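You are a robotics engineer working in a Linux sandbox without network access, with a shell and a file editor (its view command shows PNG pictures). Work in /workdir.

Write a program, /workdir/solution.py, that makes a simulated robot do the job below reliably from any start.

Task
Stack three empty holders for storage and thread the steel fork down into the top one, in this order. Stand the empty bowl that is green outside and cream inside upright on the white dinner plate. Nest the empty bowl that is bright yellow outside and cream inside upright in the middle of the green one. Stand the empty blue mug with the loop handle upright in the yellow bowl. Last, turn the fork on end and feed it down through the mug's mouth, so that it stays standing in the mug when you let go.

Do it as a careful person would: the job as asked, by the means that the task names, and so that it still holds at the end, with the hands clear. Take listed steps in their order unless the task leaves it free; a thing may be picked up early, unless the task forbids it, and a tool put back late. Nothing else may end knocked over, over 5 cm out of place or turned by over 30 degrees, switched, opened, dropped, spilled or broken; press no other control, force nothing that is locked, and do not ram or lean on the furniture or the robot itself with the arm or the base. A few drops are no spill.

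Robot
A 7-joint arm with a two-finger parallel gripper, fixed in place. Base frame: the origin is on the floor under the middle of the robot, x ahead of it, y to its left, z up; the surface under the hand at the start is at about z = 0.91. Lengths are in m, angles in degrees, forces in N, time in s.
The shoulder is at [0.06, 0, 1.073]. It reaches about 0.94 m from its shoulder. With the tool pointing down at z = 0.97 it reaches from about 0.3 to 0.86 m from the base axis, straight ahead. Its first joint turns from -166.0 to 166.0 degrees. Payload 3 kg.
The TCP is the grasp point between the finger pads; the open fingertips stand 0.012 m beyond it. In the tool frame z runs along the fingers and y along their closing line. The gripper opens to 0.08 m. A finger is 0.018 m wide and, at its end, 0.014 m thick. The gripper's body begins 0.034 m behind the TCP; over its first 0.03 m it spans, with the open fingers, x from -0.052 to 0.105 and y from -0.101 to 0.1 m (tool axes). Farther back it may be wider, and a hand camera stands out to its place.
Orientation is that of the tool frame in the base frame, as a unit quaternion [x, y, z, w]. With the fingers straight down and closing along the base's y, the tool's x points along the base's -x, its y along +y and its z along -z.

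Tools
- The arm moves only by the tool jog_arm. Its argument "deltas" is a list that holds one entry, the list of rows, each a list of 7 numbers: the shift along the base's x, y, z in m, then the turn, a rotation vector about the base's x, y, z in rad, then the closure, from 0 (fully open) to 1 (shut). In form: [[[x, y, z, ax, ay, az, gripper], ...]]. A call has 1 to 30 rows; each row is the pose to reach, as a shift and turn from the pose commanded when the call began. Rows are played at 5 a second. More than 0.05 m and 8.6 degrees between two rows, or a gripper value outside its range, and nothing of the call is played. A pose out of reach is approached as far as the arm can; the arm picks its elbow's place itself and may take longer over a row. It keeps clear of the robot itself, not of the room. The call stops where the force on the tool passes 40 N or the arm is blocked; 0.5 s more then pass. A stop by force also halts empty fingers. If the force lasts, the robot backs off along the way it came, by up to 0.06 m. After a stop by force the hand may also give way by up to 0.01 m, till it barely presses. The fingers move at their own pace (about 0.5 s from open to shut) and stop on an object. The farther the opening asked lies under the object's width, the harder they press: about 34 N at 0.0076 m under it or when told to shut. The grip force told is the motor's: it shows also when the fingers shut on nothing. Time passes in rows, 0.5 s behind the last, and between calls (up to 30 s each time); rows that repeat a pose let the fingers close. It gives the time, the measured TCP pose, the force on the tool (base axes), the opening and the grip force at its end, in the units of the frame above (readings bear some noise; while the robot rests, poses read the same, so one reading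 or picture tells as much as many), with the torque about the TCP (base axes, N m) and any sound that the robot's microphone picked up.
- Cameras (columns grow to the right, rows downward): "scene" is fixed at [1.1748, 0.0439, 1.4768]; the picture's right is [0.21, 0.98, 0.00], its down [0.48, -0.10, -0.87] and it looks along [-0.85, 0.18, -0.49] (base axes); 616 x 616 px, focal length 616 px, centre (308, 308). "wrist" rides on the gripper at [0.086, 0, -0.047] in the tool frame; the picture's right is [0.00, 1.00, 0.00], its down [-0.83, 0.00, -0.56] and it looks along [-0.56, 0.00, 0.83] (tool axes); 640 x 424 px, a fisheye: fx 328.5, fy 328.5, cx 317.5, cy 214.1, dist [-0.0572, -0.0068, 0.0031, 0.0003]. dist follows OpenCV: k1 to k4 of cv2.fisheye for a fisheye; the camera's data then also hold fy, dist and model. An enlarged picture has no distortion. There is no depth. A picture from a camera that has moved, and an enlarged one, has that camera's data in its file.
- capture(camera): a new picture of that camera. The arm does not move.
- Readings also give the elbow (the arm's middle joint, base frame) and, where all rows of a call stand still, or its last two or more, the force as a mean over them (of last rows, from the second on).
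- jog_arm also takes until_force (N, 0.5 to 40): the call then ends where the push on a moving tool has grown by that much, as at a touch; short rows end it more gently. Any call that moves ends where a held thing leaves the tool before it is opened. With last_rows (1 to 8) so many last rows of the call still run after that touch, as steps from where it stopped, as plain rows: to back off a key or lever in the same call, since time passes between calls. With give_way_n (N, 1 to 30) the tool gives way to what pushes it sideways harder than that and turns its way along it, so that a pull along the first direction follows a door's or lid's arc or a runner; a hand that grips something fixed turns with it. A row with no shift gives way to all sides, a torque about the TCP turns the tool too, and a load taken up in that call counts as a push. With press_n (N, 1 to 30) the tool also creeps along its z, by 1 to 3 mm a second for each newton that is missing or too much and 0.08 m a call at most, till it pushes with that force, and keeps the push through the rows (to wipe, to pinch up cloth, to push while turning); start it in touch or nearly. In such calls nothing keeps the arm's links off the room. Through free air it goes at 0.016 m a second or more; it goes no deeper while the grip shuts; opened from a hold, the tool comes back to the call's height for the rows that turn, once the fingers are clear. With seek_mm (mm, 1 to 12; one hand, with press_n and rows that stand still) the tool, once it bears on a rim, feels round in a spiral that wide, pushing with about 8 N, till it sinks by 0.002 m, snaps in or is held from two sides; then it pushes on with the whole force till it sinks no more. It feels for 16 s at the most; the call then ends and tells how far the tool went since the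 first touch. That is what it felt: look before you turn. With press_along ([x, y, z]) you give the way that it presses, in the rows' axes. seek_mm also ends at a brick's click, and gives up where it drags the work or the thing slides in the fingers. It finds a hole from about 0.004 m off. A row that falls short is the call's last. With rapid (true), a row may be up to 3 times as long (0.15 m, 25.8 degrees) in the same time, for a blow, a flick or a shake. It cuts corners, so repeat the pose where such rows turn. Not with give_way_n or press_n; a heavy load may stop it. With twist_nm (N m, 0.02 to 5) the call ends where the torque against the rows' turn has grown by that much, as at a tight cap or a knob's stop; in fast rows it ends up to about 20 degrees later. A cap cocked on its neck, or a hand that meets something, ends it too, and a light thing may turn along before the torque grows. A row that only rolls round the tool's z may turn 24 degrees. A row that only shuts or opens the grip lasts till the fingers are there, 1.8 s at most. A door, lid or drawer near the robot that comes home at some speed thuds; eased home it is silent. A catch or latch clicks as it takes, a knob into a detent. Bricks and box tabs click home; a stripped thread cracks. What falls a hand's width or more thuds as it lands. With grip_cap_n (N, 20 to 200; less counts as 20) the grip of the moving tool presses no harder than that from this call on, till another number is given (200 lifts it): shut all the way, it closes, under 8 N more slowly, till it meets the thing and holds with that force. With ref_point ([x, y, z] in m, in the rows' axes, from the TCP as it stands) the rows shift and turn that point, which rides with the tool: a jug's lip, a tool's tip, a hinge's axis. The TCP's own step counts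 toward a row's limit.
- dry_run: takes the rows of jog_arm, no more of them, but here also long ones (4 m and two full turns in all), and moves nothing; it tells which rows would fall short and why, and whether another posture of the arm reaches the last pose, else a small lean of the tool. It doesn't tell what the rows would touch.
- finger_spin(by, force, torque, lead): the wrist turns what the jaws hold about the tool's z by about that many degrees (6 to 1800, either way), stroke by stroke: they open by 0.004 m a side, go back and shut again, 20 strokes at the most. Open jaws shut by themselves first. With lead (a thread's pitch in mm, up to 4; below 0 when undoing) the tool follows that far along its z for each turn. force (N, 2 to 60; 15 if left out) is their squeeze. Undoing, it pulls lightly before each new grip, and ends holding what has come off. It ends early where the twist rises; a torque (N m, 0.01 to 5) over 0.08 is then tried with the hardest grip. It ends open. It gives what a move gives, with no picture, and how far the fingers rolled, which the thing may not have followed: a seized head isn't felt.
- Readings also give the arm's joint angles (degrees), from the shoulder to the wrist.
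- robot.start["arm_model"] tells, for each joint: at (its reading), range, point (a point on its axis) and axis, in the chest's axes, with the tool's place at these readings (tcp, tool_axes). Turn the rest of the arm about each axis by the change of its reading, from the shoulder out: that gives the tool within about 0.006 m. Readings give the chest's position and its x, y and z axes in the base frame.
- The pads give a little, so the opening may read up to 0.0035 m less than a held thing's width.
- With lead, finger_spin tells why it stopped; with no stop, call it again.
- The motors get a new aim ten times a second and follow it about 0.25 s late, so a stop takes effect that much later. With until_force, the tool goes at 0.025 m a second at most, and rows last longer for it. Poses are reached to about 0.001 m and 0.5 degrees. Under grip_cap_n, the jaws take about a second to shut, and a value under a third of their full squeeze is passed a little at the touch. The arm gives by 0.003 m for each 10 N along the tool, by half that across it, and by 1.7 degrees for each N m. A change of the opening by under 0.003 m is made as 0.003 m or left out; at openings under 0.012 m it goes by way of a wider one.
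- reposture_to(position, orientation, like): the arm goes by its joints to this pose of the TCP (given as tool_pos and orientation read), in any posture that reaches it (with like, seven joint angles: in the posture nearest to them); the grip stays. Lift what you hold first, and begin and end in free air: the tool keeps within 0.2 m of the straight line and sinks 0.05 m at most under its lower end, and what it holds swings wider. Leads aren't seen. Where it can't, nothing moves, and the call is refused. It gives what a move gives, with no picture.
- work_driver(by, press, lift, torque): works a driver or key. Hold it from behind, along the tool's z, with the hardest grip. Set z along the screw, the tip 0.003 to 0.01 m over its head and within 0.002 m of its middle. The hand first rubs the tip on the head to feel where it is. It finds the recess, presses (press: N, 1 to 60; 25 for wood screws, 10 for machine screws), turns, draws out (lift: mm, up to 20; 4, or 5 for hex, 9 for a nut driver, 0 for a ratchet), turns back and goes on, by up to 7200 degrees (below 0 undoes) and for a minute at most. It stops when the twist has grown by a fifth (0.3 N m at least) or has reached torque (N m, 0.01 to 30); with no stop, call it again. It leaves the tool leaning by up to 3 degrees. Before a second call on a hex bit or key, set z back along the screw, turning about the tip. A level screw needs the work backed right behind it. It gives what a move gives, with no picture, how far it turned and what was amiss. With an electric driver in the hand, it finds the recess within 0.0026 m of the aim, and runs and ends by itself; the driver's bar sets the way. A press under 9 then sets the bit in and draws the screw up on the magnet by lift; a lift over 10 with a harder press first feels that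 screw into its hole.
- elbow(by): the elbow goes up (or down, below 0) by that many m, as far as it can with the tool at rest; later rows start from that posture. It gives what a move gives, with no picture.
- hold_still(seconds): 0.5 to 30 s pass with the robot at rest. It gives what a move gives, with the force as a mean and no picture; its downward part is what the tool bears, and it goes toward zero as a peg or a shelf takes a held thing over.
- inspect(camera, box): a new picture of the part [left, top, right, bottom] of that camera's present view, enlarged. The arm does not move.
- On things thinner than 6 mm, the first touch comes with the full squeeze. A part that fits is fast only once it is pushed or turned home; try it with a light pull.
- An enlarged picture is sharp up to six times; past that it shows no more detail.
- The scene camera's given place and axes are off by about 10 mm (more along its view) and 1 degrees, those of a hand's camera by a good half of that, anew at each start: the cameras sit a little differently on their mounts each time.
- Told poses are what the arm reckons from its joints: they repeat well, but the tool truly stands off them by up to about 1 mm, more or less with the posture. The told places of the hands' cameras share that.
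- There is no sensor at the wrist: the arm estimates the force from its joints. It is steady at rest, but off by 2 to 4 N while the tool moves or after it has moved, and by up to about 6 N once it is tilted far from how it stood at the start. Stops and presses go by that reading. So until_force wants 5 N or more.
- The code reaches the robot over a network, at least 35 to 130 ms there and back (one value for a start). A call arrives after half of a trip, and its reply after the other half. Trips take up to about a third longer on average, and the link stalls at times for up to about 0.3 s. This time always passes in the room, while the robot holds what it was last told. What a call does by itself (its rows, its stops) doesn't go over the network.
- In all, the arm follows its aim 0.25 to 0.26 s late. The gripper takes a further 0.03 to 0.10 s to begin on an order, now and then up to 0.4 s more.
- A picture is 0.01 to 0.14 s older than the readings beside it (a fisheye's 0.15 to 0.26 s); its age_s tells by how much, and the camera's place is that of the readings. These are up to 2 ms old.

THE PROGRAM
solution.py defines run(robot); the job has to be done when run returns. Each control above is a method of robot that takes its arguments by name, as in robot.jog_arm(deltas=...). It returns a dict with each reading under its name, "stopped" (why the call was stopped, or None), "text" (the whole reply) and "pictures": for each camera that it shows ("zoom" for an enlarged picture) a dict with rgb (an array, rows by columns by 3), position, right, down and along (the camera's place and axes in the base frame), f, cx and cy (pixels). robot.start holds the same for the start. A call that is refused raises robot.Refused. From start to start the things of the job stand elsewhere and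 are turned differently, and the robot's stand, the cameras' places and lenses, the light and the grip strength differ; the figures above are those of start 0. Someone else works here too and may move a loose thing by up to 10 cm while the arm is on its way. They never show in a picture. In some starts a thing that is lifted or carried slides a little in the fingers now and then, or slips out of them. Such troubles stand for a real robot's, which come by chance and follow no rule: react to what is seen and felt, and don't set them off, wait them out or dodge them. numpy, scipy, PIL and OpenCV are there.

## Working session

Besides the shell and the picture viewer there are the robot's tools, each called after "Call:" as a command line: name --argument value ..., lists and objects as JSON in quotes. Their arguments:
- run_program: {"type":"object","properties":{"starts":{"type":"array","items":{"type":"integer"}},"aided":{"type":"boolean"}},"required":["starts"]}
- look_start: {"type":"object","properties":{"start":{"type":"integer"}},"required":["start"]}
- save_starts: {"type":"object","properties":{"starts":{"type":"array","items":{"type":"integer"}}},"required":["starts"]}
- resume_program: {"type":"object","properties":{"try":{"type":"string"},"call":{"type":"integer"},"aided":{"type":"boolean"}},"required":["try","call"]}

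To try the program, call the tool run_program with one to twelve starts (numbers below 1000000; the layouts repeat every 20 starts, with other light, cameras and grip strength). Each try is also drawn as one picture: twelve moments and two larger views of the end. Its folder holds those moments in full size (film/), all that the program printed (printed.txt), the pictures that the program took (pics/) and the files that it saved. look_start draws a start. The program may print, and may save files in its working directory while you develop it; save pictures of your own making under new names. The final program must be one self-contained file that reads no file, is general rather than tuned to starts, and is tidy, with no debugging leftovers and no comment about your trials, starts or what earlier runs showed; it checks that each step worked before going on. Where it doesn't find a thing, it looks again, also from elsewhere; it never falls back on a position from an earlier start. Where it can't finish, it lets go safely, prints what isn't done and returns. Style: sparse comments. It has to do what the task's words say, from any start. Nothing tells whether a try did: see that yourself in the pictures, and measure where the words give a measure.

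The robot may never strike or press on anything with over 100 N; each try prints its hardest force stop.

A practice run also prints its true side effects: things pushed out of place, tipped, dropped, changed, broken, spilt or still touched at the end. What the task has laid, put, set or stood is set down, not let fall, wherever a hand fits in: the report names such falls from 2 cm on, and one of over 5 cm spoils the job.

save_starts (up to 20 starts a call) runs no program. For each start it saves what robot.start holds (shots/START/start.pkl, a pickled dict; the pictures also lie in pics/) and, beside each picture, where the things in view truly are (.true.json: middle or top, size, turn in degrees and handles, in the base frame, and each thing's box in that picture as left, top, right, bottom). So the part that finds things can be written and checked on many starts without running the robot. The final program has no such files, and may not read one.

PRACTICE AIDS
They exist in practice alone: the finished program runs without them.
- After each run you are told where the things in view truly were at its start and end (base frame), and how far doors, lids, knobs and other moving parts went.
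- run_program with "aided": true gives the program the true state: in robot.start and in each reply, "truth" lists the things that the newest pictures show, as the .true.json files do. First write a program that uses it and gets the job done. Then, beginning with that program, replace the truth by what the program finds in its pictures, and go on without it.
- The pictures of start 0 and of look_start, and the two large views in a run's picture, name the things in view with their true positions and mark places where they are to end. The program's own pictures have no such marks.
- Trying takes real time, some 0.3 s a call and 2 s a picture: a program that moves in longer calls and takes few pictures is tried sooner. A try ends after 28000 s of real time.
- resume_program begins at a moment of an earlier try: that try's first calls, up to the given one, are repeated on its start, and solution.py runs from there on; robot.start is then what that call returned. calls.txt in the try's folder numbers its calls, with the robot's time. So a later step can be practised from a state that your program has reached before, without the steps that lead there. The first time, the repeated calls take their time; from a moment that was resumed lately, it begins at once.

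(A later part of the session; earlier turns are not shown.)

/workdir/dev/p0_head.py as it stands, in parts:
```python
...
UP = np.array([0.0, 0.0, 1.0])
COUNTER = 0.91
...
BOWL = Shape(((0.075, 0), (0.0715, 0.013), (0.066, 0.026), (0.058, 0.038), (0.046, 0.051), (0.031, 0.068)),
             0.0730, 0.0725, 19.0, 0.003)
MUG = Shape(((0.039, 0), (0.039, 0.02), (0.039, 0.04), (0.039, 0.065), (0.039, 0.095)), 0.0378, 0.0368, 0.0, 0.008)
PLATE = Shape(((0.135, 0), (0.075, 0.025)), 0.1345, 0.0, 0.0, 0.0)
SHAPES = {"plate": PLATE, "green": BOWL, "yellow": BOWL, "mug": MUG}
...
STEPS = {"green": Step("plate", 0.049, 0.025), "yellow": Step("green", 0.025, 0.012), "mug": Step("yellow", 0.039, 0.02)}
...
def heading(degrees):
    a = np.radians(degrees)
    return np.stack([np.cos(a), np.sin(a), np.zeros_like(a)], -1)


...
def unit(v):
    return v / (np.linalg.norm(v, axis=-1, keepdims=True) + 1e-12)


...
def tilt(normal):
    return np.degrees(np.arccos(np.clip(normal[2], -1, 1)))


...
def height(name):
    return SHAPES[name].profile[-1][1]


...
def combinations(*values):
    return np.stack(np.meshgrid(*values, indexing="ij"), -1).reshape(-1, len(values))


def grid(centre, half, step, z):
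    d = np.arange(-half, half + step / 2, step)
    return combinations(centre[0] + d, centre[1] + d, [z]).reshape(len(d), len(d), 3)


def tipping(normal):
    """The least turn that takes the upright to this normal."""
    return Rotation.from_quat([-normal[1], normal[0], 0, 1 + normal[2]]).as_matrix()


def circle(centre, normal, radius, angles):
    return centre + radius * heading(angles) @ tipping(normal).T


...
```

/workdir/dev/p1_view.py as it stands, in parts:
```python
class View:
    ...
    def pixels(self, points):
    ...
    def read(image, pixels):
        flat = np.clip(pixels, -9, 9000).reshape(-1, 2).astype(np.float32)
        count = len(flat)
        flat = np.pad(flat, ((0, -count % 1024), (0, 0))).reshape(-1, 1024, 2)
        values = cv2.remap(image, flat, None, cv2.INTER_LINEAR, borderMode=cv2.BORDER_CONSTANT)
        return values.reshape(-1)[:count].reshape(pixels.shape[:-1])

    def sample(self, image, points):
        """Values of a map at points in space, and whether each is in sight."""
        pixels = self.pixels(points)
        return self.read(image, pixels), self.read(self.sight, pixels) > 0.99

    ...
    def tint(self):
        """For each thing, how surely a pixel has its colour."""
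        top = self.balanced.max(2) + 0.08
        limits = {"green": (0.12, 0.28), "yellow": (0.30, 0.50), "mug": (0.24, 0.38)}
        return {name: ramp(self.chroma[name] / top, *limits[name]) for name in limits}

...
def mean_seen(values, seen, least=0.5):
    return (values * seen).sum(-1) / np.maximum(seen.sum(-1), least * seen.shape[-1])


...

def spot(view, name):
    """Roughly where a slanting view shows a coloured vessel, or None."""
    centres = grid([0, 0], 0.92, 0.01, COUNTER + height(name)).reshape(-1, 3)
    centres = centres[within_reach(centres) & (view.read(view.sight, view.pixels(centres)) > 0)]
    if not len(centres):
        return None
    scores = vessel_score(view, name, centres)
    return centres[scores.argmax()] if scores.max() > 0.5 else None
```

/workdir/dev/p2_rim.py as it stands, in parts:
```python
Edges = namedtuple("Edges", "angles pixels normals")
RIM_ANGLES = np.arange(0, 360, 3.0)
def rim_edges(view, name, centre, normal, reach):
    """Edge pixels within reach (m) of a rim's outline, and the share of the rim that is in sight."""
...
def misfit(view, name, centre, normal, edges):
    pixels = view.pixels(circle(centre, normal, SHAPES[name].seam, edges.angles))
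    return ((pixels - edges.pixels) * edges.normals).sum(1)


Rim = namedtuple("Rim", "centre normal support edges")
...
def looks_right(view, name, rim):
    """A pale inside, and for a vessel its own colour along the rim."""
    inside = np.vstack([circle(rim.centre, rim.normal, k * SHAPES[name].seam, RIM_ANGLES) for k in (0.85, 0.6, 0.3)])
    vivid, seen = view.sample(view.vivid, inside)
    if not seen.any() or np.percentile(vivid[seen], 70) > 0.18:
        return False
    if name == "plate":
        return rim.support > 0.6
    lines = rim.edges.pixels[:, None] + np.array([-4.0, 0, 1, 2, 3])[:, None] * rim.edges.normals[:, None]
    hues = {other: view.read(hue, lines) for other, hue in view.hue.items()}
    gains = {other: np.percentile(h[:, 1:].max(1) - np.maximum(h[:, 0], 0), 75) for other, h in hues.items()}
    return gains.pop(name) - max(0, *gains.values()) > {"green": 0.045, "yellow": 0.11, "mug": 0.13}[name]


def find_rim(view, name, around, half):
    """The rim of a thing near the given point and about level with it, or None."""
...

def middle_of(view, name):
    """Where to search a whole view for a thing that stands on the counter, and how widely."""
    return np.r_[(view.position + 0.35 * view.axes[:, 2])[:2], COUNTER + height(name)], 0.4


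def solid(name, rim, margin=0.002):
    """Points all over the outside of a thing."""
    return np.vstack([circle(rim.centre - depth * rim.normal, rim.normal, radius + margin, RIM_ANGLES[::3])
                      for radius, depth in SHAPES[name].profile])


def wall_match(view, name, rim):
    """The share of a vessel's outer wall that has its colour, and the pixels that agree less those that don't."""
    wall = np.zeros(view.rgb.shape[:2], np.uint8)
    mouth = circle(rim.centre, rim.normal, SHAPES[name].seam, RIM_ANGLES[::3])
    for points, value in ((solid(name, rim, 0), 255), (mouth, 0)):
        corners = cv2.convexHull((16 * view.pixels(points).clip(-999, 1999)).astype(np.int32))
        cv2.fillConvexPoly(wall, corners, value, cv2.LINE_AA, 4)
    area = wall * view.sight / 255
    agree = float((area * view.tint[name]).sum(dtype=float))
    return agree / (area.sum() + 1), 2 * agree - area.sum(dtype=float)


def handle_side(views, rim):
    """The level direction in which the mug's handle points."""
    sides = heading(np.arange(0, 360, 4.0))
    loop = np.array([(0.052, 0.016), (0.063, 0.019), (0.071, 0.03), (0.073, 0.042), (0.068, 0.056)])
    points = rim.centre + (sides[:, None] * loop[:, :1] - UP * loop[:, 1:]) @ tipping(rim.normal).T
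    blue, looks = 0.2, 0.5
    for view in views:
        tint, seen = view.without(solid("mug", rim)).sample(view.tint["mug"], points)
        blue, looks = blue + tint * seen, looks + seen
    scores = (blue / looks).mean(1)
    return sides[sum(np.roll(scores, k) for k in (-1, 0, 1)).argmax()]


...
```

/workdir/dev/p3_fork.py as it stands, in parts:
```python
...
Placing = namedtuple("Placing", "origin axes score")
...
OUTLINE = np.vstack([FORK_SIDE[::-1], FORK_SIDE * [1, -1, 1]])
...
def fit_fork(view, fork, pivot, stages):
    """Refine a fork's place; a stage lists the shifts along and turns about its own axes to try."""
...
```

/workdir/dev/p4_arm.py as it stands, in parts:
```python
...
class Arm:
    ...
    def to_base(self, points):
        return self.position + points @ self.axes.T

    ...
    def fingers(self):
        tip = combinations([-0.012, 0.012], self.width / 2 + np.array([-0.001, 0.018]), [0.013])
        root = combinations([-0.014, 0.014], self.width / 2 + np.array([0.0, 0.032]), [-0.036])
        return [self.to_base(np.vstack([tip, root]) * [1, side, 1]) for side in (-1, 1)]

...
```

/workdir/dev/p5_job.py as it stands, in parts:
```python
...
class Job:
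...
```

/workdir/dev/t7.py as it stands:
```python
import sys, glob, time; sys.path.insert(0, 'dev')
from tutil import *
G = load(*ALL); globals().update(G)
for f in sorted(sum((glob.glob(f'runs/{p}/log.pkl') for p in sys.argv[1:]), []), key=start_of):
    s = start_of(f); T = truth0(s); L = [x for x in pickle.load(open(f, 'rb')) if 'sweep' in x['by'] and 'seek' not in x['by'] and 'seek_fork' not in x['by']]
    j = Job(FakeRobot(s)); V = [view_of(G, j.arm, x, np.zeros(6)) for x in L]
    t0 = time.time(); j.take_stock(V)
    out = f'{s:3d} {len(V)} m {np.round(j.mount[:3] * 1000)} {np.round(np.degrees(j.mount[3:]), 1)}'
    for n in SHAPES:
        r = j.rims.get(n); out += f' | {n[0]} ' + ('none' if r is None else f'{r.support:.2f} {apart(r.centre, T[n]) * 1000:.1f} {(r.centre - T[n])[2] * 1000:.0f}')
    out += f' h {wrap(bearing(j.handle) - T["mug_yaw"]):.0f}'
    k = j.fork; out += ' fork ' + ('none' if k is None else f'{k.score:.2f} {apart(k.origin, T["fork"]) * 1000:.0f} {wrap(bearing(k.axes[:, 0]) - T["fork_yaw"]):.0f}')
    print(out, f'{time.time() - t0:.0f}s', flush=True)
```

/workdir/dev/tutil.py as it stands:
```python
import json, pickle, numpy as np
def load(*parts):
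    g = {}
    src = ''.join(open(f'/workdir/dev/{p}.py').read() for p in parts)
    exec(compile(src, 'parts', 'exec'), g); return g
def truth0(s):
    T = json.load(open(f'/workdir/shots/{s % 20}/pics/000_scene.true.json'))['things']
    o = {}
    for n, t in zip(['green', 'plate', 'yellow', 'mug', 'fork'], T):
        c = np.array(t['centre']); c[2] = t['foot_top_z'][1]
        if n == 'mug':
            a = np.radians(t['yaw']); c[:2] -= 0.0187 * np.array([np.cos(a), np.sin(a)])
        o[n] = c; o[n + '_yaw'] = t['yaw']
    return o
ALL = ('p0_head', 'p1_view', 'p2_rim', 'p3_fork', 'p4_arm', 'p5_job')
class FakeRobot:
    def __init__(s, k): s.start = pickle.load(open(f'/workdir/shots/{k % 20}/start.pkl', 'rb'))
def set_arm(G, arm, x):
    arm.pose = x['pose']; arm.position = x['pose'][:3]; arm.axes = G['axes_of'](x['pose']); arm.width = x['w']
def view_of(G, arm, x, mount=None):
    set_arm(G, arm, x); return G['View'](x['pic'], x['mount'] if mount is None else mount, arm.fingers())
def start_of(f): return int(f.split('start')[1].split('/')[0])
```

```bash
cd /workdir; cp -r dev /tmp/dev_v1; python - <<'E'
import re
def sub(path, old, new, count=1):
    s = open(path).read(); assert old in s, (path, old); open(path, 'w').write(s.replace(old, new, count))
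sub('dev/p0_head.py', '0.0730, 0.0725, 19.0, 0.003)', '0.0730, 0.0725, 19.0, 0.007)')
sub('dev/p0_head.py', '0.0378, 0.0368, 0.0, 0.008)', '0.0378, 0.0368, 0.0, 0.016)')
sub('dev/p1_view.py', '''def spot(view, name):
    """Roughly where a slanting view shows a coloured vessel, or None."""
    centres = grid([0, 0], 0.92, 0.01, COUNTER + height(name)).reshape(-1, 3)''', '''def spot(view, name, level=None):
    """Roughly where a slanting view shows a coloured vessel, or None."""
    centres = grid([0, 0], 0.92, 0.01, level or COUNTER + height(name)).reshape(-1, 3)''')
s = open('dev/p2_rim.py').read()
a = s.index('def middle_of'); b = s.index('def solid')
s = s[:a] + '''def search(view, name):
    """The rim of a thing on the counter, anywhere in a view, or None."""
    place = spot(view, name) if name in STEPS else None
    middle = np.r_[(view.position + 0.35 * view.axes[:, 2])[:2], COUNTER + height(name)]
    return (place is not None and find_rim(view, name, place, 0.03)) or find_rim(view, name, middle, 0.4)


''' + s[b:]
a = s.index('def wall_match'); b = s.index('def handle_side')
s = s[:a] + '''def fit_held(view, name, hold, position, axes):
    """Fit a held vessel's rim, in the tool frame: it may have slid along the fingers, drooped or swung."""
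    shape, tipped = SHAPES[name], tipping(hold.normal)
    radii, depths = np.array(shape.profile).T
    spokes = heading(RIM_ANGLES[::3]) @ tipped.T
    gaps = (0.0015, 0.004, 0.009)
    outer = np.vstack([hold.centre + np.interp(gap, depths, radii) * spokes - gap * hold.normal for gap in gaps])
    inner = np.vstack([hold.centre + (shape.seam + 0.001 - gap) * spokes for gap in gaps])
    outward = np.tile(spokes - np.tan(np.radians(shape.lean)) * hold.normal, (len(gaps), 1))
    best = np.zeros(3)
    for half, step in ((np.array([27, 27, 21]), 3), (np.full(3, 3), 0.75)):
        moves = best + combinations(*(np.arange(-h, h + step / 2, step) for h in half))
        moves = moves[moves[:, 2] > -5]
        turns = axes @ Rotation.from_rotvec(moves * [1, 1, 0], degrees=True).as_matrix()
        walls, mouths = (position + (points + moves[:, None, 2:] * UP / 1000) @ turns.transpose(0, 2, 1)
                         for points in (outer, inner))
        facing = (unit(view.position - walls) * (outward @ turns.transpose(0, 2, 1))).sum(-1) > 0.15
        (wall, wall_seen), (mouth, mouth_seen) = (view.sample(view.tint[name], p) for p in (walls, mouths))
        scores = mean_seen(wall - mouth, facing & wall_seen & mouth_seen, 0.2) - 0.002 * np.abs(moves).sum(1)
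        best = moves[scores.argmax()]
    turn = Rotation.from_rotvec(best * [1, 1, 0], degrees=True)
    return hold._replace(centre=turn.apply(hold.centre + best[2] * UP / 1000), normal=turn.apply(hold.normal),
                         support=scores.max())


''' + s[b:]
s = s.replace('''    return gains.pop(name) - max(0, *gains.values()) > {"green": 0.045, "yellow": 0.11, "mug": 0.13}[name]''',
'''    glare = view.read(view.rgb[..., 0], lines[:, 0]) > 245
    needed = {"green": 0.045, "yellow": 0.11, "mug": 0.13}[name] * (1 - 0.6 * glare.mean())
    return gains.pop(name) - max(0, *gains.values()) > needed''')
open('dev/p2_rim.py', 'w').write(s)
E
cat > dev/t13.py <<'E'
import sys, glob, time, os; sys.path.insert(0, 'dev')
from tutil import *
G = load(*ALL); globals().update(G)
def true_rim(n, t):
    c = np.array(t['centre'], float)
    if n == 'mug': c -= 0.0187 * heading(t['yaw'])
    c[2] += height(n) / 2; return c
E = []
for f in sys.argv[2:]:
  L = pickle.load(open(f + '/log.pkl', 'rb')); j = Job(FakeRobot(start_of(f + '/'))); first = {}
  for x in L:
    n = x['held']
    if n not in STEPS: first = {}; continue
    v = view_of(G, j.arm, x); arm = j.arm
    c0, n0 = first.setdefault(n, x['hold'])
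    t0 = time.time()
    h = fit_held(v, n, Rim(c0, n0, 0, 0), arm.position, arm.axes); t = x['truth'][n]
    e = (arm.to_base(h.centre) - true_rim(n, t)) * 1000; en = (arm.to_base(c0) - true_rim(n, t)) * 1000; dt = tilt(arm.axes @ h.normal) - t['tilt']
    E.append([np.linalg.norm(e), abs(dt), h.support])
    if np.linalg.norm(e) > 5 or abs(dt) > 3.5 or h.support < 0.6 or (sys.argv[1] == 'v' and np.linalg.norm(en) > 6):
        print(f[5:], x['n'], n, f'sup {h.support:.2f} tilt {tilt(arm.axes @ h.normal):.1f}/{t["tilt"]} e', np.round(e), 'nominal', np.round(en), round(time.time() - t0, 2))
print(len(E), np.percentile(E, [0, 50, 90, 100], axis=0).round(2).T)
E
sed -i 's/j.take_stock(V)/j.take_stock(V)/' dev/t7.py; python dev/t13.py v runs/015_start* runs/014_start0
```

```text
015_start1 27 green sup 0.85 tilt 2.1/6 e [1. 4. 4.] nominal [ 0.  2. 15.] 0.15
015_start1 30 green sup 0.85 tilt 4.0/7 e [1. 4. 3.] nominal [ 0.  2. 16.] 0.15
015_start1 33 green sup 0.85 tilt 2.2/7 e [1. 5. 5.] nominal [ 0.  2. 16.] 0.15
015_start1 51 yellow sup 0.80 tilt 5.7/1 e [ 1.  0. -4.] nominal [-2. -0. -1.] 0.15
015_start1 54 yellow sup 0.80 tilt 5.5/1 e [ 1.  0. -4.] nominal [-2. -0. -1.] 0.15Traceback (most recent call last):
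  File "/workdir/dev/t13.py", line 17, in <module>
    h = fit_held(v, n, Rim(c0, n0, 0, 0), arm.position, arm.axes); t = x['truth'][n]
  File "parts", line 386, in fit_held
  File "parts", line 88, in tipping
  File "scipy/spatial/transform/_rotation.pyx", line 1012, in scipy.spatial.transform._rotation.Rotation.from_quat
  File "scipy/spatial/transform/_rotation.pyx", line 870, in scipy.spatial.transform._rotation.Rotation.__init__
ValueError: Found zero norm quaternions in `quat`.
```

```bash
cd /workdir; python - <<'E'
s = open('dev/p2_rim.py').read()
a = s.index('def fit_held'); b = s.index('def handle_side')
s = s[:a] + '''def fit_held(view, name, hold, position, axes):
    """Fit a held vessel's rim, in the tool frame: it may have drooped, swung (degrees) or slid (mm)."""
    def moved(points, moves, slide=0.001):
        turns = Rotation.from_rotvec(moves * [1, 1, 0], degrees=True).as_matrix()
        return points @ np.swapaxes(turns, -1, -2) + moves[..., None, 2:] * slide * UP

    def held(move):
        return moved(hold.centre, move)[0], moved(hold.normal, move, 0)[0]

    def errors(move, edges):
        centre, normal = held(move)
        return np.r_[misfit(view, name, position + axes @ centre, axes @ normal, edges), 0.1 * move]

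    shape, gaps = SHAPES[name], (0.002, 0.005, 0.01)
    radii, depths = np.array(shape.profile).T
    spokes = heading(RIM_ANGLES[::3]) @ tipping(-hold.normal).T
    outer = np.vstack([hold.centre + np.interp(gap, depths, radii) * spokes - gap * hold.normal for gap in gaps])
    inner = np.vstack([hold.centre + (shape.seam - gap) * spokes for gap in gaps])
    outward = np.tile(spokes - np.tan(np.radians(shape.lean)) * hold.normal, (len(gaps), 1))
    moves = combinations(np.arange(-27, 28, 3), np.arange(-27, 28, 3), np.arange(-2, 31, 2))
    walls, mouths = (position + moved(points, moves) @ axes.T for points in (outer, inner))
    facing = (unit(view.position - walls) * (moved(outward, moves, 0) @ axes.T)).sum(-1) > 0.15
    (wall, wall_seen), (mouth, mouth_seen) = (view.sample(view.tint[name], points) for points in (walls, mouths))
    scores = mean_seen(wall - mouth, facing & wall_seen & mouth_seen, 0.2) - 0.002 * np.abs(moves).sum(1)
    move = moves[scores.argmax()].astype(float)
    for reach in (0.004, 0.002):
        centre, normal = held(move)
        edges = rim_edges(view, name, position + axes @ centre, axes @ normal, reach)[0]
        coloured = view.read(view.tint[name], edges.pixels + 4 * edges.normals) > 0.5
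        edges = Edges(*(part[coloured] for part in edges))
        move = least_squares(errors, move, args=(edges,), loss="cauchy", f_scale=1.5).x
    return Rim(*held(move), scores.max(), edges)


''' + s[b:]
open('dev/p2_rim.py', 'w').write(s)
E
python dev/t13.py v runs/015_start* runs/014_start0 | cut -c1-120
```

```text
015_start1 27 green sup 0.85 tilt 5.4/6 e [ 2.  5. -2.] nominal [ 0.  2. 15.] 0.26
015_start1 30 green sup 0.85 tilt 5.9/7 e [ 1.  5. -1.] nominal [ 0.  2. 16.] 0.26
015_start1 33 green sup 0.84 tilt 5.8/7 e [ 2.  5. -1.] nominal [ 0.  2. 16.] 0.26
015_start1 75 mug sup 0.77 tilt 8.9/2 e [-1. -0. -4.] nominal [-1. -1.  1.] 0.27
015_start2 48 yellow sup 0.70 tilt 3.6/1 e [0. 3. 5.] nominal [ 0.  1. -1.] 0.25
015_start2 51 yellow sup 0.69 tilt 3.6/1 e [1. 3. 6.] nominal [ 1.  1. -1.] 0.25
015_start2 69 mug sup 0.67 tilt 7.6/2 e [-2.  1. 10.] nominal [-2.  2.  2.] 0.25
015_start2 72 mug sup 0.66 tilt 6.2/2 e [-2.  1.  8.] nominal [-2.  1.  1.] 0.25
015_start3 24 green sup 0.78 tilt 5.7/2 e [-1.  1. -8.] nominal [-3.  0.  4.] 0.26
015_start3 27 green sup 0.83 tilt 13.5/11 e [ 3.  5. -7.] nominal [ 2.  3. 20.] 0.25
015_start3 45 yellow sup 0.92 tilt 18.2/16 e [  0. -11.  -9.] nominal [ 1. -9. 27.] 0.25
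015_start3 47 yellow sup 0.92 tilt 18.9/17 e [ -0. -11.  -9.] nominal [ 0. -9. 27.] 0.25
015_start3 49 yellow sup 0.92 tilt 18.4/16 e [ -0. -11. -10.] nominal [ 1. -9. 27.] 0.25
015_start3 51 yellow sup 0.92 tilt 19.1/17 e [ -0. -11. -10.] nominal [ 0. -9. 27.] 0.25
015_start3 89 mug sup 0.81 tilt 3.1/1 e [-0. -1.  5.] nominal [ 0. -1.  1.] 0.25
015_start4 28 green sup 0.60 tilt 1.2/1 e [2. 1. 4.] nominal [ 1. -0. -2.] 0.26
015_start4 67 mug sup 0.89 tilt 1.5/2 e [1. 2. 4.] nominal [ 1.  2. 12.] 0.25
015_start4 70 mug sup 0.84 tilt 2.3/2 e [2. 2. 4.] nominal [ 2.  2. 12.] 0.25
015_start4 75 mug sup 0.91 tilt 2.3/2 e [2. 2. 4.] nominal [ 2.  2. 12.] 0.25
015_start4 78 mug sup 0.84 tilt 2.0/2 e [2. 3. 4.] nominal [ 1.  3. 13.] 0.25
015_start4 83 mug sup 0.88 tilt 2.7/2 e [1. 3. 5.] nominal [ 1.  2. 12.] 0.26
015_start4 86 mug sup 0.83 tilt 2.5/2 e [1. 3. 4.] nominal [ 1.  3. 12.] 0.25
015_start4 91 mug sup 0.86 tilt 2.4/2 e [1. 2. 4.] nominal [ 1.  2. 12.] 0.25
015_start4 94 mug sup 0.89 tilt 4.3/5 e [2. 4. 5.] nominal [ 2.  4. 21.] 0.25
015_start4 114 mug sup 0.87 tilt 6.8/1 e [ 2.  1. -1.] nominal [1. 1. 0.] 0.25
015_start5 45 yellow sup 0.83 tilt 5.6/1 e [ 1.  2. -8.] nominal [-2.  3. -1.] 0.24
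015_start5 48 yellow sup 0.82 tilt 5.6/1 e [-0.  2. -8.] nominal [-3.  2. -1.] 0.23
015_start6 25 green sup 0.79 tilt 5.4/1 e [ 2. -1. -8.] nominal [ 2. -3.  1.] 0.25
015_start6 28 green sup 0.77 tilt 5.8/1 e [ 2. -1. -8.] nominal [ 2. -3.  1.] 0.24
015_start6 46 yellow sup 0.71 tilt 8.0/2 e [-3.  1. 14.] nominal [-2. -1.  1.] 0.25
015_start6 49 yellow sup 0.71 tilt 7.5/2 e [-1.  1. 13.] nominal [-1. -2.  0.] 0.24
015_start6 76 mug sup 0.87 tilt 10.5/2 e [-1.  1. -6.] nominal [1. 1. 1.] 0.24
015_start6 79 mug sup 0.85 tilt 12.1/2 e [ 0.  1. -6.] nominal [1. 2. 1.] 0.23
015_start7 24 green sup 0.71 tilt 3.7/1 e [-2.  1.  6.] nominal [-1.  2. -1.] 0.24
015_start7 27 green sup 0.69 tilt 5.0/1 e [-4.  3.  9.] nominal [-1.  2. -1.] 0.24
015_start7 30 green sup 0.71 tilt 3.4/1 e [-2.  0.  5.] nominal [-1.  1. -2.] 0.24
015_start7 33 green sup 0.69 tilt 5.1/1 e [-3.  3. 10.] nominal [-0.  2. -1.] 0.24
015_start7 36 green sup 0.71 tilt 3.1/1 e [-2.  1.  5.] nominal [-1.  1. -1.] 0.24
015_start7 39 green sup 0.69 tilt 5.0/1 e [-3.  2. 10.] nominal [-1.  1. -1.] 0.24
015_start8 24 green sup 0.67 tilt 4.4/1 e [ 0. -0. -8.] nominal [-2. -0. -1.] 0.26
015_start8 27 green sup 0.67 tilt 4.8/1 e [ 0. -0. -8.] nominal [-2. -0. -1.] 0.25
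015_start8 70 mug sup 0.62 tilt 10.9/1 e [ 2. -1. -6.] nominal [ 0. -1.  2.] 0.25
014_start0 24 green sup 0.82 tilt 2.4/1 e [-0. -0. -5.] nominal [-2. -1. -1.] 0.26
014_start0 35 green sup 0.80 tilt 3.4/6 e [ 1. -3. -5.] nominal [-0. -4. -1.] 0.25
014_start0 59 yellow sup 0.81 tilt 7.0/11 e [0. 5. 6.] nominal [ 1.  4. -1.] 0.26
014_start0 62 yellow sup 0.78 tilt 9.0/12 e [-1.  6.  4.] nominal [ 0.  5. -2.] 0.25
014_start0 68 yellow sup 0.78 tilt 4.6/4 e [-2.  1.  5.] nominal [-1.  1. -1.] 0.25
014_start0 91 yellow sup 0.76 tilt 7.0/1 e [ 1. -2. 10.] nominal [ 3. -1.  0.] 0.26
014_start0 93 yellow sup 0.75 tilt 7.5/2 e [ 0. -3. 10.] nominal [ 2. -2.  0.] 0.28
014_start0 96 yellow sup 0.73 tilt 7.7/2 e [-1. -4. 10.] nominal [ 1. -2. -0.] 0.25
014_start0 101 yellow sup 0.72 tilt 3.1/3 e [ 1. -0.  7.] nominal [ 4. -0. -0.] 0.25
014_start0 104 yellow sup 0.73 tilt 2.8/3 e [-1. -0.  8.] nominal [ 2. -0.  0.] 0.25
014_start0 122 mug sup 0.97 tilt 8.8/1 e [-1.  2. -5.] nominal [-1.  1. -0.] 0.25
014_start0 125 mug sup 0.97 tilt 6.3/2 e [ 1.  2. -4.] nominal [ 2.  1. -1.] 0.25
79 [[ 0.83  5.5  10.57 15.29]
 [ 0.    1.9   5.69 10.15]
 [ 0.6   0.79  0.91  0.97]]
```

```bash
cd /workdir; python - <<'E'
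s = open('dev/p2_rim.py').read()
a = s.index('def fit_held'); b = s.index('def handle_side')
s = s[:a] + '''def slid(hold, slide):
    """A held rim after it has drooped and swung (degrees) and slid along the fingers (mm)."""
    turn = Rotation.from_rotvec(slide * [1, 1, 0], degrees=True)
    return hold._replace(centre=turn.apply(hold.centre) + slide[2] * UP / 1000, normal=turn.apply(hold.normal))


def fit_slide(view, name, hold, position, axes):
    """The slide that best lays a held vessel's rim along the edge of its colour, and how well it does."""
    shape, gaps = SHAPES[name], (0.0007, 0.002, 0.005, 0.01)
    radii, depths = np.array(shape.profile).T
    spokes = heading(RIM_ANGLES[::3]) @ tipping(-hold.normal).T
    outer = np.vstack([hold.centre + np.interp(gap, depths, radii) * spokes - gap * hold.normal for gap in gaps])
    inner = np.vstack([hold.centre + (shape.seam - gap) * spokes for gap in gaps])
    outward = np.tile(spokes - np.tan(np.radians(shape.lean)) * hold.normal, (len(gaps), 1))
    best = np.array([0.0, 0.0, 12.0])
    for steps in ((9, 9, 9), (2.5, 2.5, 2.5), (1, 1, 1)):
        slides = best + combinations(*(np.linspace(-1, 1, 15) * 3 * s for s in steps)) * [1, 1, 0.7]
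        turns = (axes @ Rotation.from_rotvec(slides * [1, 1, 0], degrees=True).as_matrix()).transpose(0, 2, 1)
        walls, mouths = (position + points @ turns + slides[:, None, 2:] * axes[:, 2] / 1000 for points in (outer, inner))
        facing = (unit(view.position - walls) * (outward @ turns)).sum(-1) > 0.15
        (wall, wall_seen), (mouth, mouth_seen) = (view.sample(view.tint[name], points) for points in (walls, mouths))
        scores = mean_seen(wall - mouth, facing & wall_seen & mouth_seen, 0.2) - 0.001 * np.abs(slides).sum(1)
        best = slides[scores.argmax()]
    return best, scores.max()


''' + s[b:]
open('dev/p2_rim.py', 'w').write(s)
E
cat > dev/t13.py <<'E'
import sys, glob, time, os; sys.path.insert(0, 'dev')
from tutil import *
G = load(*ALL); globals().update(G)
def true_rim(n, t):
    c = np.array(t['centre'], float)
    if n == 'mug': c -= 0.0187 * heading(t['yaw'])
    c[2] += height(n) / 2; return c
E = []
for f in sys.argv[2:]:
  L = pickle.load(open(f + '/log.pkl', 'rb')); j = Job(FakeRobot(start_of(f + '/'))); R = []
  for x in L:
    n = x['held']
    if n not in STEPS: continue
    v = view_of(G, j.arm, x); arm = j.arm
    h = Rim(*x['hold'], 0, 0); t0 = time.time()
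    s, sc = fit_slide(v, n, h, arm.position, arm.axes); t = x['truth'][n]
    en = (arm.to_base(h.centre) - true_rim(n, t)) * 1000
    R.append((x['n'], n, h, s, sc, t, en, arm.position, arm.axes, time.time() - t0))
  for r in R:
    k, n, h, s, sc, t, en, p, A, dt = r
    refs = [q for q in R if q[1] == n and q is not r and np.linalg.norm(q[6]) < 5.5 and q[5]['tilt'] < 3 and np.sign(q[2].centre[1]) == np.sign(h.centre[1])]
    if not refs: continue
    d = s - refs[0][3]; g = slid(h, d); e = (p + A @ g.centre - true_rim(n, t)) * 1000; dtl = tilt(A @ g.normal) - t['tilt']
    E.append([np.linalg.norm(e), abs(dtl), sc])
    if np.linalg.norm(e) > 5 or abs(dtl) > 3.5 or sc < 0.5 or np.linalg.norm(en) > 6:
        print(f[5:], k, n, f'sc {sc:.2f}', s.round(), d.round(), f'tilt {tilt(A @ g.normal):.1f}/{t["tilt"]} e', np.round(e), 'nominal', np.round(en), round(dt, 2))
print(len(E), np.percentile(E, [0, 50, 90, 100], axis=0).round(2).T)
E
python dev/t13.py v runs/015_start* | cut -c1-140
```

```text
015_start1 27 green sc 0.86 [-2. -1.  9.] [-5. -8.  3.] tilt 8.6/6 e [-3.  3.  6.] nominal [ 0.  2. 15.] 0.4
015_start1 30 green sc 0.86 [-4.  0.  9.] [-7. -7.  3.] tilt 9.4/7 e [-3.  3.  5.] nominal [ 0.  2. 16.] 0.4
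015_start1 33 green sc 0.86 [-2. -1.  9.] [-5. -7.  3.] tilt 8.6/7 e [-2.  4.  7.] nominal [ 0.  2. 16.] 0.39
015_start2 69 mug sc 0.67 [-3. 10.  6.] [ -3. -10.  -6.] tilt 10.7/2 e [-3.  1. 10.] nominal [-2.  2.  2.] 0.35
015_start2 72 mug sc 0.68 [ 0. 21. 13.] [ 3. 10.  6.] tilt 10.8/2 e [-1.  2. -7.] nominal [-2.  1.  1.] 0.35
015_start3 27 green sc 0.85 [-11.  -4.   6.] [-10. -10.  -5.] tilt 13.9/11 e [-3.  5. 12.] nominal [ 2.  3. 20.] 0.35
015_start3 45 yellow sc 0.95 [-16.   5.  18.] [-18.  -1.  12.] tilt 18.2/16 e [  1. -10.  -7.] nominal [ 1. -9. 27.] 0.36
015_start3 47 yellow sc 0.94 [-16.   4.  18.] [-19.  -1.  12.] tilt 19.2/17 e [  1. -10.  -7.] nominal [ 0. -9. 27.] 0.35
015_start3 49 yellow sc 0.95 [-16.   4.  18.] [-19.  -1.  12.] tilt 18.6/16 e [  1. -10.  -8.] nominal [ 1. -9. 27.] 0.35
015_start3 51 yellow sc 0.95 [-16.   4.  18.] [-19.  -1.  12.] tilt 19.2/17 e [  1. -10.  -8.] nominal [ 0. -9. 27.] 0.35
015_start3 89 mug sc 0.80 [1. 7. 4.] [  3. -10.  -6.] tilt 10.9/1 e [-2. -2. 10.] nominal [ 0. -1.  1.] 0.35
015_start3 92 mug sc 0.80 [-2. 17. 10.] [-3. 10.  6.] tilt 11.3/2 e [ 3. -1. -7.] nominal [ 1. -1.  1.] 0.34
015_start4 25 green sc 0.62 [-3.  8.  4.] [-1. 10. 11.] tilt 9.2/1 e [  1.  -5. -11.] nominal [ 1. -0. -2.] 0.34
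015_start4 28 green sc 0.61 [-2. -2. -8.] [  1. -10. -11.] tilt 9.5/1 e [1. 5. 8.] nominal [ 1. -0. -2.] 0.35
015_start4 49 yellow sc 0.70 [0. 1. 4.] [-3. -2. -5.] tilt 3.3/1 e [1. 4. 6.] nominal [1. 2. 5.] 0.36
015_start4 67 mug sc 0.93 [ 1.  3. 10.] [ 0.  3. 14.] tilt 2.4/2 e [ 2.  2. -1.] nominal [ 1.  2. 12.] 0.36
015_start4 70 mug sc 0.88 [2. 1. 8.] [ 0.  1. 12.] tilt 1.4/2 e [2. 2. 0.] nominal [ 2.  2. 12.] 0.36
015_start4 75 mug sc 0.95 [ 2.  3. 10.] [ 1.  3. 14.] tilt 2.9/2 e [ 2.  2. -2.] nominal [ 2.  2. 12.] 0.35
015_start4 78 mug sc 0.91 [ 2.  3. 10.] [ 1.  3. 14.] tilt 2.7/2 e [ 2.  2. -1.] nominal [ 1.  3. 13.] 0.35
015_start4 83 mug sc 0.91 [2. 1. 8.] [ 0.  1. 12.] tilt 1.1/2 e [1. 2. 0.] nominal [ 1.  2. 12.] 0.36
015_start4 86 mug sc 0.88 [2. 1. 8.] [ 0.  1. 12.] tilt 1.5/2 e [ 1.  2. -1.] nominal [ 1.  3. 12.] 0.36
015_start4 91 mug sc 0.88 [ 4.  6. 10.] [ 3.  6. 14.] tilt 6.2/2 e [ 2.  2. -4.] nominal [ 1.  2. 12.] 0.35
015_start4 94 mug sc 0.91 [ 1. -0. 13.] [-0. -0. 17.] tilt 0.5/5 e [2. 4. 4.] nominal [ 2.  4. 21.] 0.35
015_start8 67 mug sc 0.61 [1. 3. 2.] [  6. -21. -13.] tilt 22.3/1 e [-3. -1. 17.] nominal [ 0. -1.  1.] 0.36
015_start8 70 mug sc 0.61 [-5. 24. 16.] [-6. 21. 13.] tilt 22.2/1 e [  3.  -1. -16.] nominal [ 0. -1.  2.] 0.37
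60 [[6.000e-01 2.970e+00 1.271e+01 1.768e+01]
 [1.000e-02 8.100e-01 8.520e+00 2.126e+01]
 [6.100e-01 8.100e-01 9.300e-01 9.500e-01]]
```

```bash
cd /workdir; python - <<'E'
s = open('dev/p2_rim.py').read()
a = s.index('def slid('); b = s.index('def handle_side')
s = s[:a] + '''def slid(hold, droop, slide):
    """A held rim after it has drooped (degrees) and slid along the fingers."""
    turn = Rotation.from_euler("x", droop, degrees=True)
    return hold._replace(centre=turn.apply(hold.centre) + slide * UP, normal=turn.apply(hold.normal))


def fit_slide(view, name, hold, position, axes):
    """The droop and slide that best lay a held vessel's rim along the edge of its colour, and how well."""
    shape, gaps = SHAPES[name], (0.0007, 0.002, 0.005, 0.01)
    radii, depths = np.array(shape.profile).T
    spokes = heading(RIM_ANGLES[::2]) @ tipping(-hold.normal).T
    outer = np.vstack([hold.centre + np.interp(gap, depths, radii) * spokes - gap * hold.normal for gap in gaps])
    inner = np.vstack([hold.centre + (shape.seam - gap) * spokes for gap in gaps])
    outward = np.tile(spokes - np.tan(np.radians(shape.lean)) * hold.normal, (len(gaps), 1))
    options = combinations(np.arange(-30, 30.1), np.arange(-0.012, 0.036, 0.001))
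    turns = (axes @ Rotation.from_euler("x", options[:, :1], degrees=True).as_matrix()).transpose(0, 2, 1)
    walls, mouths = (position + points @ turns + options[:, None, 1:] * axes[:, 2] for points in (outer, inner))
    facing = (unit(view.position - walls) * (outward @ turns)).sum(-1) > 0.15
    (wall, wall_seen), (mouth, mouth_seen) = (view.sample(view.tint[name], points) for points in (walls, mouths))
    scores = mean_seen(wall - mouth, facing & wall_seen & mouth_seen, 0.2)
    return options[scores > scores.max() - 0.02].mean(0), scores.max()


''' + s[b:]
open('dev/p2_rim.py', 'w').write(s)
E
sed -i 's/g = slid(h, d)/g = slid(h, *d)/; s/s.round(), d.round()/(s*[1,1000]).round(), (d*[1,1000]).round()/' dev/t13.py; python dev/t13.py v runs/015_start* | cut -c1-140
```

```text
015_start1 27 green sc 0.83 [-4. 10.] [-10.   7.] tilt 10.1/6 e [ 1.  3. -4.] nominal [ 0.  2. 15.] 0.19
015_start1 30 green sc 0.83 [-4. 10.] [-11.   7.] tilt 10.9/7 e [ 0.  3. -4.] nominal [ 0.  2. 16.] 0.2
015_start1 33 green sc 0.83 [-3. 10.] [-10.   7.] tilt 9.9/7 e [ 1.  4. -3.] nominal [ 0.  2. 16.] 0.2
015_start3 27 green sc 0.83 [-13.   8.] [-9.  6.] tilt 8.7/11 e [3. 5. 4.] nominal [ 2.  3. 20.] 0.2
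015_start3 45 yellow sc 0.91 [-18.  12.] [-21.  10.] tilt 20.8/16 e [ 1. -9. -8.] nominal [ 1. -9. 27.] 0.19
015_start3 47 yellow sc 0.91 [-18.  12.] [-21.  10.] tilt 21.4/17 e [ 0. -9. -8.] nominal [ 0. -9. 27.] 0.19
015_start3 49 yellow sc 0.91 [-18.  13.] [-21.  11.] tilt 20.9/16 e [ 1. -9. -9.] nominal [ 1. -9. 27.] 0.23
015_start3 51 yellow sc 0.91 [-19.  12.] [-22.  10.] tilt 22.1/17 e [ 0. -8. -9.] nominal [ 0. -9. 27.] 0.2
015_start4 49 yellow sc 0.70 [-1.  4.] [ 1. -0.] tilt 0.9/1 e [1. 2. 6.] nominal [1. 2. 5.] 0.19
015_start4 67 mug sc 0.84 [2. 8.] [ 0. 12.] tilt 0.2/2 e [1. 2. 0.] nominal [ 1.  2. 12.] 0.19
015_start4 70 mug sc 0.81 [2. 8.] [ 0. 12.] tilt 0.6/2 e [2. 2. 1.] nominal [ 2.  2. 12.] 0.19
015_start4 75 mug sc 0.86 [1. 8.] [ 0. 12.] tilt 0.3/2 e [2. 2. 0.] nominal [ 2.  2. 12.] 0.19
015_start4 78 mug sc 0.82 [1. 8.] [ 0. 12.] tilt 0.3/2 e [1. 3. 1.] nominal [ 1.  3. 13.] 0.19
015_start4 83 mug sc 0.85 [2. 8.] [ 0. 12.] tilt 0.4/2 e [1. 2. 1.] nominal [ 1.  2. 12.] 0.19
015_start4 86 mug sc 0.80 [2. 7.] [ 0. 11.] tilt 0.5/2 e [1. 3. 0.] nominal [ 1.  3. 12.] 0.19
015_start4 91 mug sc 0.82 [2. 6.] [ 1. 10.] tilt 0.9/2 e [1. 2. 1.] nominal [ 1.  2. 12.] 0.2
015_start4 94 mug sc 0.91 [ 2. 13.] [ 1. 17.] tilt 1.6/5 e [2. 4. 2.] nominal [ 2.  4. 21.] 0.2
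60 [[ 0.72  2.38  5.29 12.49]
 [ 0.06  0.86  3.49  5.11]
 [ 0.59  0.74  0.85  0.91]]
```

```bash
cd /workdir; cat > dev/t15.py <<'E'
import sys, glob, time, os; sys.path.insert(0, 'dev')
from tutil import *
G = load(*ALL); globals().update(G)
ims = []
for f in sys.argv[1:]:
  L = pickle.load(open(f + '/log.pkl', 'rb')); j = Job(FakeRobot(start_of(f + '/'))); first = None
  for x in L:
    if x['held'] != 'fork': first = None; continue
    first = first or x['hold']
    v = view_of(G, j.arm, x); arm = j.arm; t = x['truth']['fork']
    fork = Placing(arm.to_base(first[0]), arm.axes @ first[1], 0); fixed = (0, 1)
    pivot = (arm.position - fork.origin) @ fork.axes * [1, 0, 0] + 0.005 * UP
    out = ''
    for a in range(-12, 37, 4):
        g = Placing(fork.origin + fork.axes @ pivot - fork.axes @ Rotation.from_euler('y', a, degrees=True).as_matrix() @ pivot, fork.axes @ Rotation.from_euler('y', a, degrees=True).as_matrix(), 0)
        h = fit_fork(v, g, pivot, [((0.008, 0.001), (0.002, 0.0005), (0.002, 0.001), fixed, fixed, (2, 0.5))])
        out += f' {a}:{100 * h.score:.0f}'
    print(f[5:], x['n'], f'nominal tilt {tilt(fork.axes[:, 2]):.0f} true {t["tilt"]}', out)
    if (f[-1], x['n']) in (('4', 135), ('4', 182), ('6', 115), ('1', 96)):
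        im = v.rgb.copy()
        for p in v.pixels(fork.origin + OUTLINE @ fork.axes.T): cv2.circle(im, tuple(p.round().clip(-999,999).astype(int).tolist()), 1, (255, 0, 0), -1)
        ims.append(im[:, 200:440])
cv2.imwrite('/tmp/a.png', cv2.resize(np.hstack(ims), None, fx=1.5, fy=1.5)[..., ::-1])
E
python dev/t15.py runs/015_start* runs/014_start0
```

```text
015_start1 93 nominal tilt 0 true 1  -12:65 -8:71 -4:76 0:76 4:70 8:65 12:62 16:60 20:60 24:53 28:41 32:36 36:35
015_start1 96 nominal tilt 71 true 73  -12:61 -8:65 -4:67 0:69 4:69 8:65 12:60 16:59 20:57 24:49 28:41 32:39 36:40
015_start2 117 nominal tilt 0 true 0  -12:67 -8:73 -4:77 0:80 4:77 8:76 12:73 16:73 20:67 24:60 28:48 32:46 36:45
015_start2 135 nominal tilt 0 true 0  -12:67 -8:69 -4:76 0:77 4:79 8:76 12:76 16:65 20:55 24:47 28:47 32:46 36:47
015_start2 149 nominal tilt 0 true 0  -12:64 -8:70 -4:76 0:78 4:79 8:75 12:73 16:70 20:61 24:51 28:47 32:46 36:46
015_start3 110 nominal tilt 0 true 1  -12:71 -8:70 -4:75 0:80 4:80 8:76 12:76 16:68 20:63 24:58 28:53 32:47 36:44
015_start3 113 nominal tilt 68 true 71  -12:63 -8:64 -4:68 0:73 4:72 8:72 12:67 16:65 20:63 24:58 28:51 32:46 36:41
015_start4 135 nominal tilt 0 true 0  -12:60 -8:63 -4:67 0:71 4:76 8:72 12:68 16:67 20:62 24:50 28:45 32:41 36:38
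015_start4 150 nominal tilt 0 true 0  -12:61 -8:68 -4:69 0:73 4:74 8:73 12:69 16:66 20:62 24:53 28:46 32:40 36:39
015_start4 165 nominal tilt 0 true 0  -12:55 -8:58 -4:67 0:72 4:79 8:78 12:74 16:65 20:51 24:45 28:43 32:39 36:37
015_start4 182 nominal tilt 0 true 0  -12:57 -8:63 -4:69 0:72 4:77 8:80 12:75 16:58 20:48 24:44 28:40 32:38 36:37
015_start4 197 nominal tilt 0 true 0  -12:55 -8:60 -4:68 0:72 4:76 8:77 12:74 16:66 20:53 24:45 28:41 32:38 36:37
015_start4 212 nominal tilt 0 true 5  -12:56 -8:60 -4:70 0:78 4:78 8:76 12:72 16:68 20:65 24:61 28:48 32:39 36:36
015_start5 104 nominal tilt 0 true 0  -12:61 -8:63 -4:68 0:73 4:73 8:70 12:68 16:66 20:60 24:53 28:52 32:42 36:37
015_start5 108 nominal tilt 69 true 70  -12:55 -8:55 -4:60 0:66 4:65 8:63 12:57 16:55 20:54 24:47 28:39 32:36 36:39
015_start6 115 nominal tilt 0 true 24  -12:44 -8:44 -4:43 0:45 4:47 8:50 12:56 16:61 20:76 24:80 28:78 32:73 36:58
015_start6 119 nominal tilt 42 true 71  -12:46 -8:45 -4:43 0:42 4:42 8:41 12:45 16:47 20:50 24:59 28:68 32:70 36:65
015_start8 105 nominal tilt 0 true 0  -12:70 -8:71 -4:76 0:77 4:71 8:67 12:65 16:61 20:49 24:40 28:37 32:35 36:35
015_start8 108 nominal tilt 70 true 71  -12:66 -8:69 -4:72 0:72 4:69 8:69 12:67 16:63 20:49 24:44 28:36 32:37 36:38
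014_start0 159 nominal tilt 0 true 0  -12:69 -8:72 -4:78 0:79 4:77 8:77 12:71 16:65 20:61 24:56 28:49 32:41 36:38
014_start0 162 nominal tilt 72 true 73  -12:59 -8:60 -4:65 0:67 4:63 8:61 12:60 16:57 20:51 24:47 28:46 32:44 36:45
```

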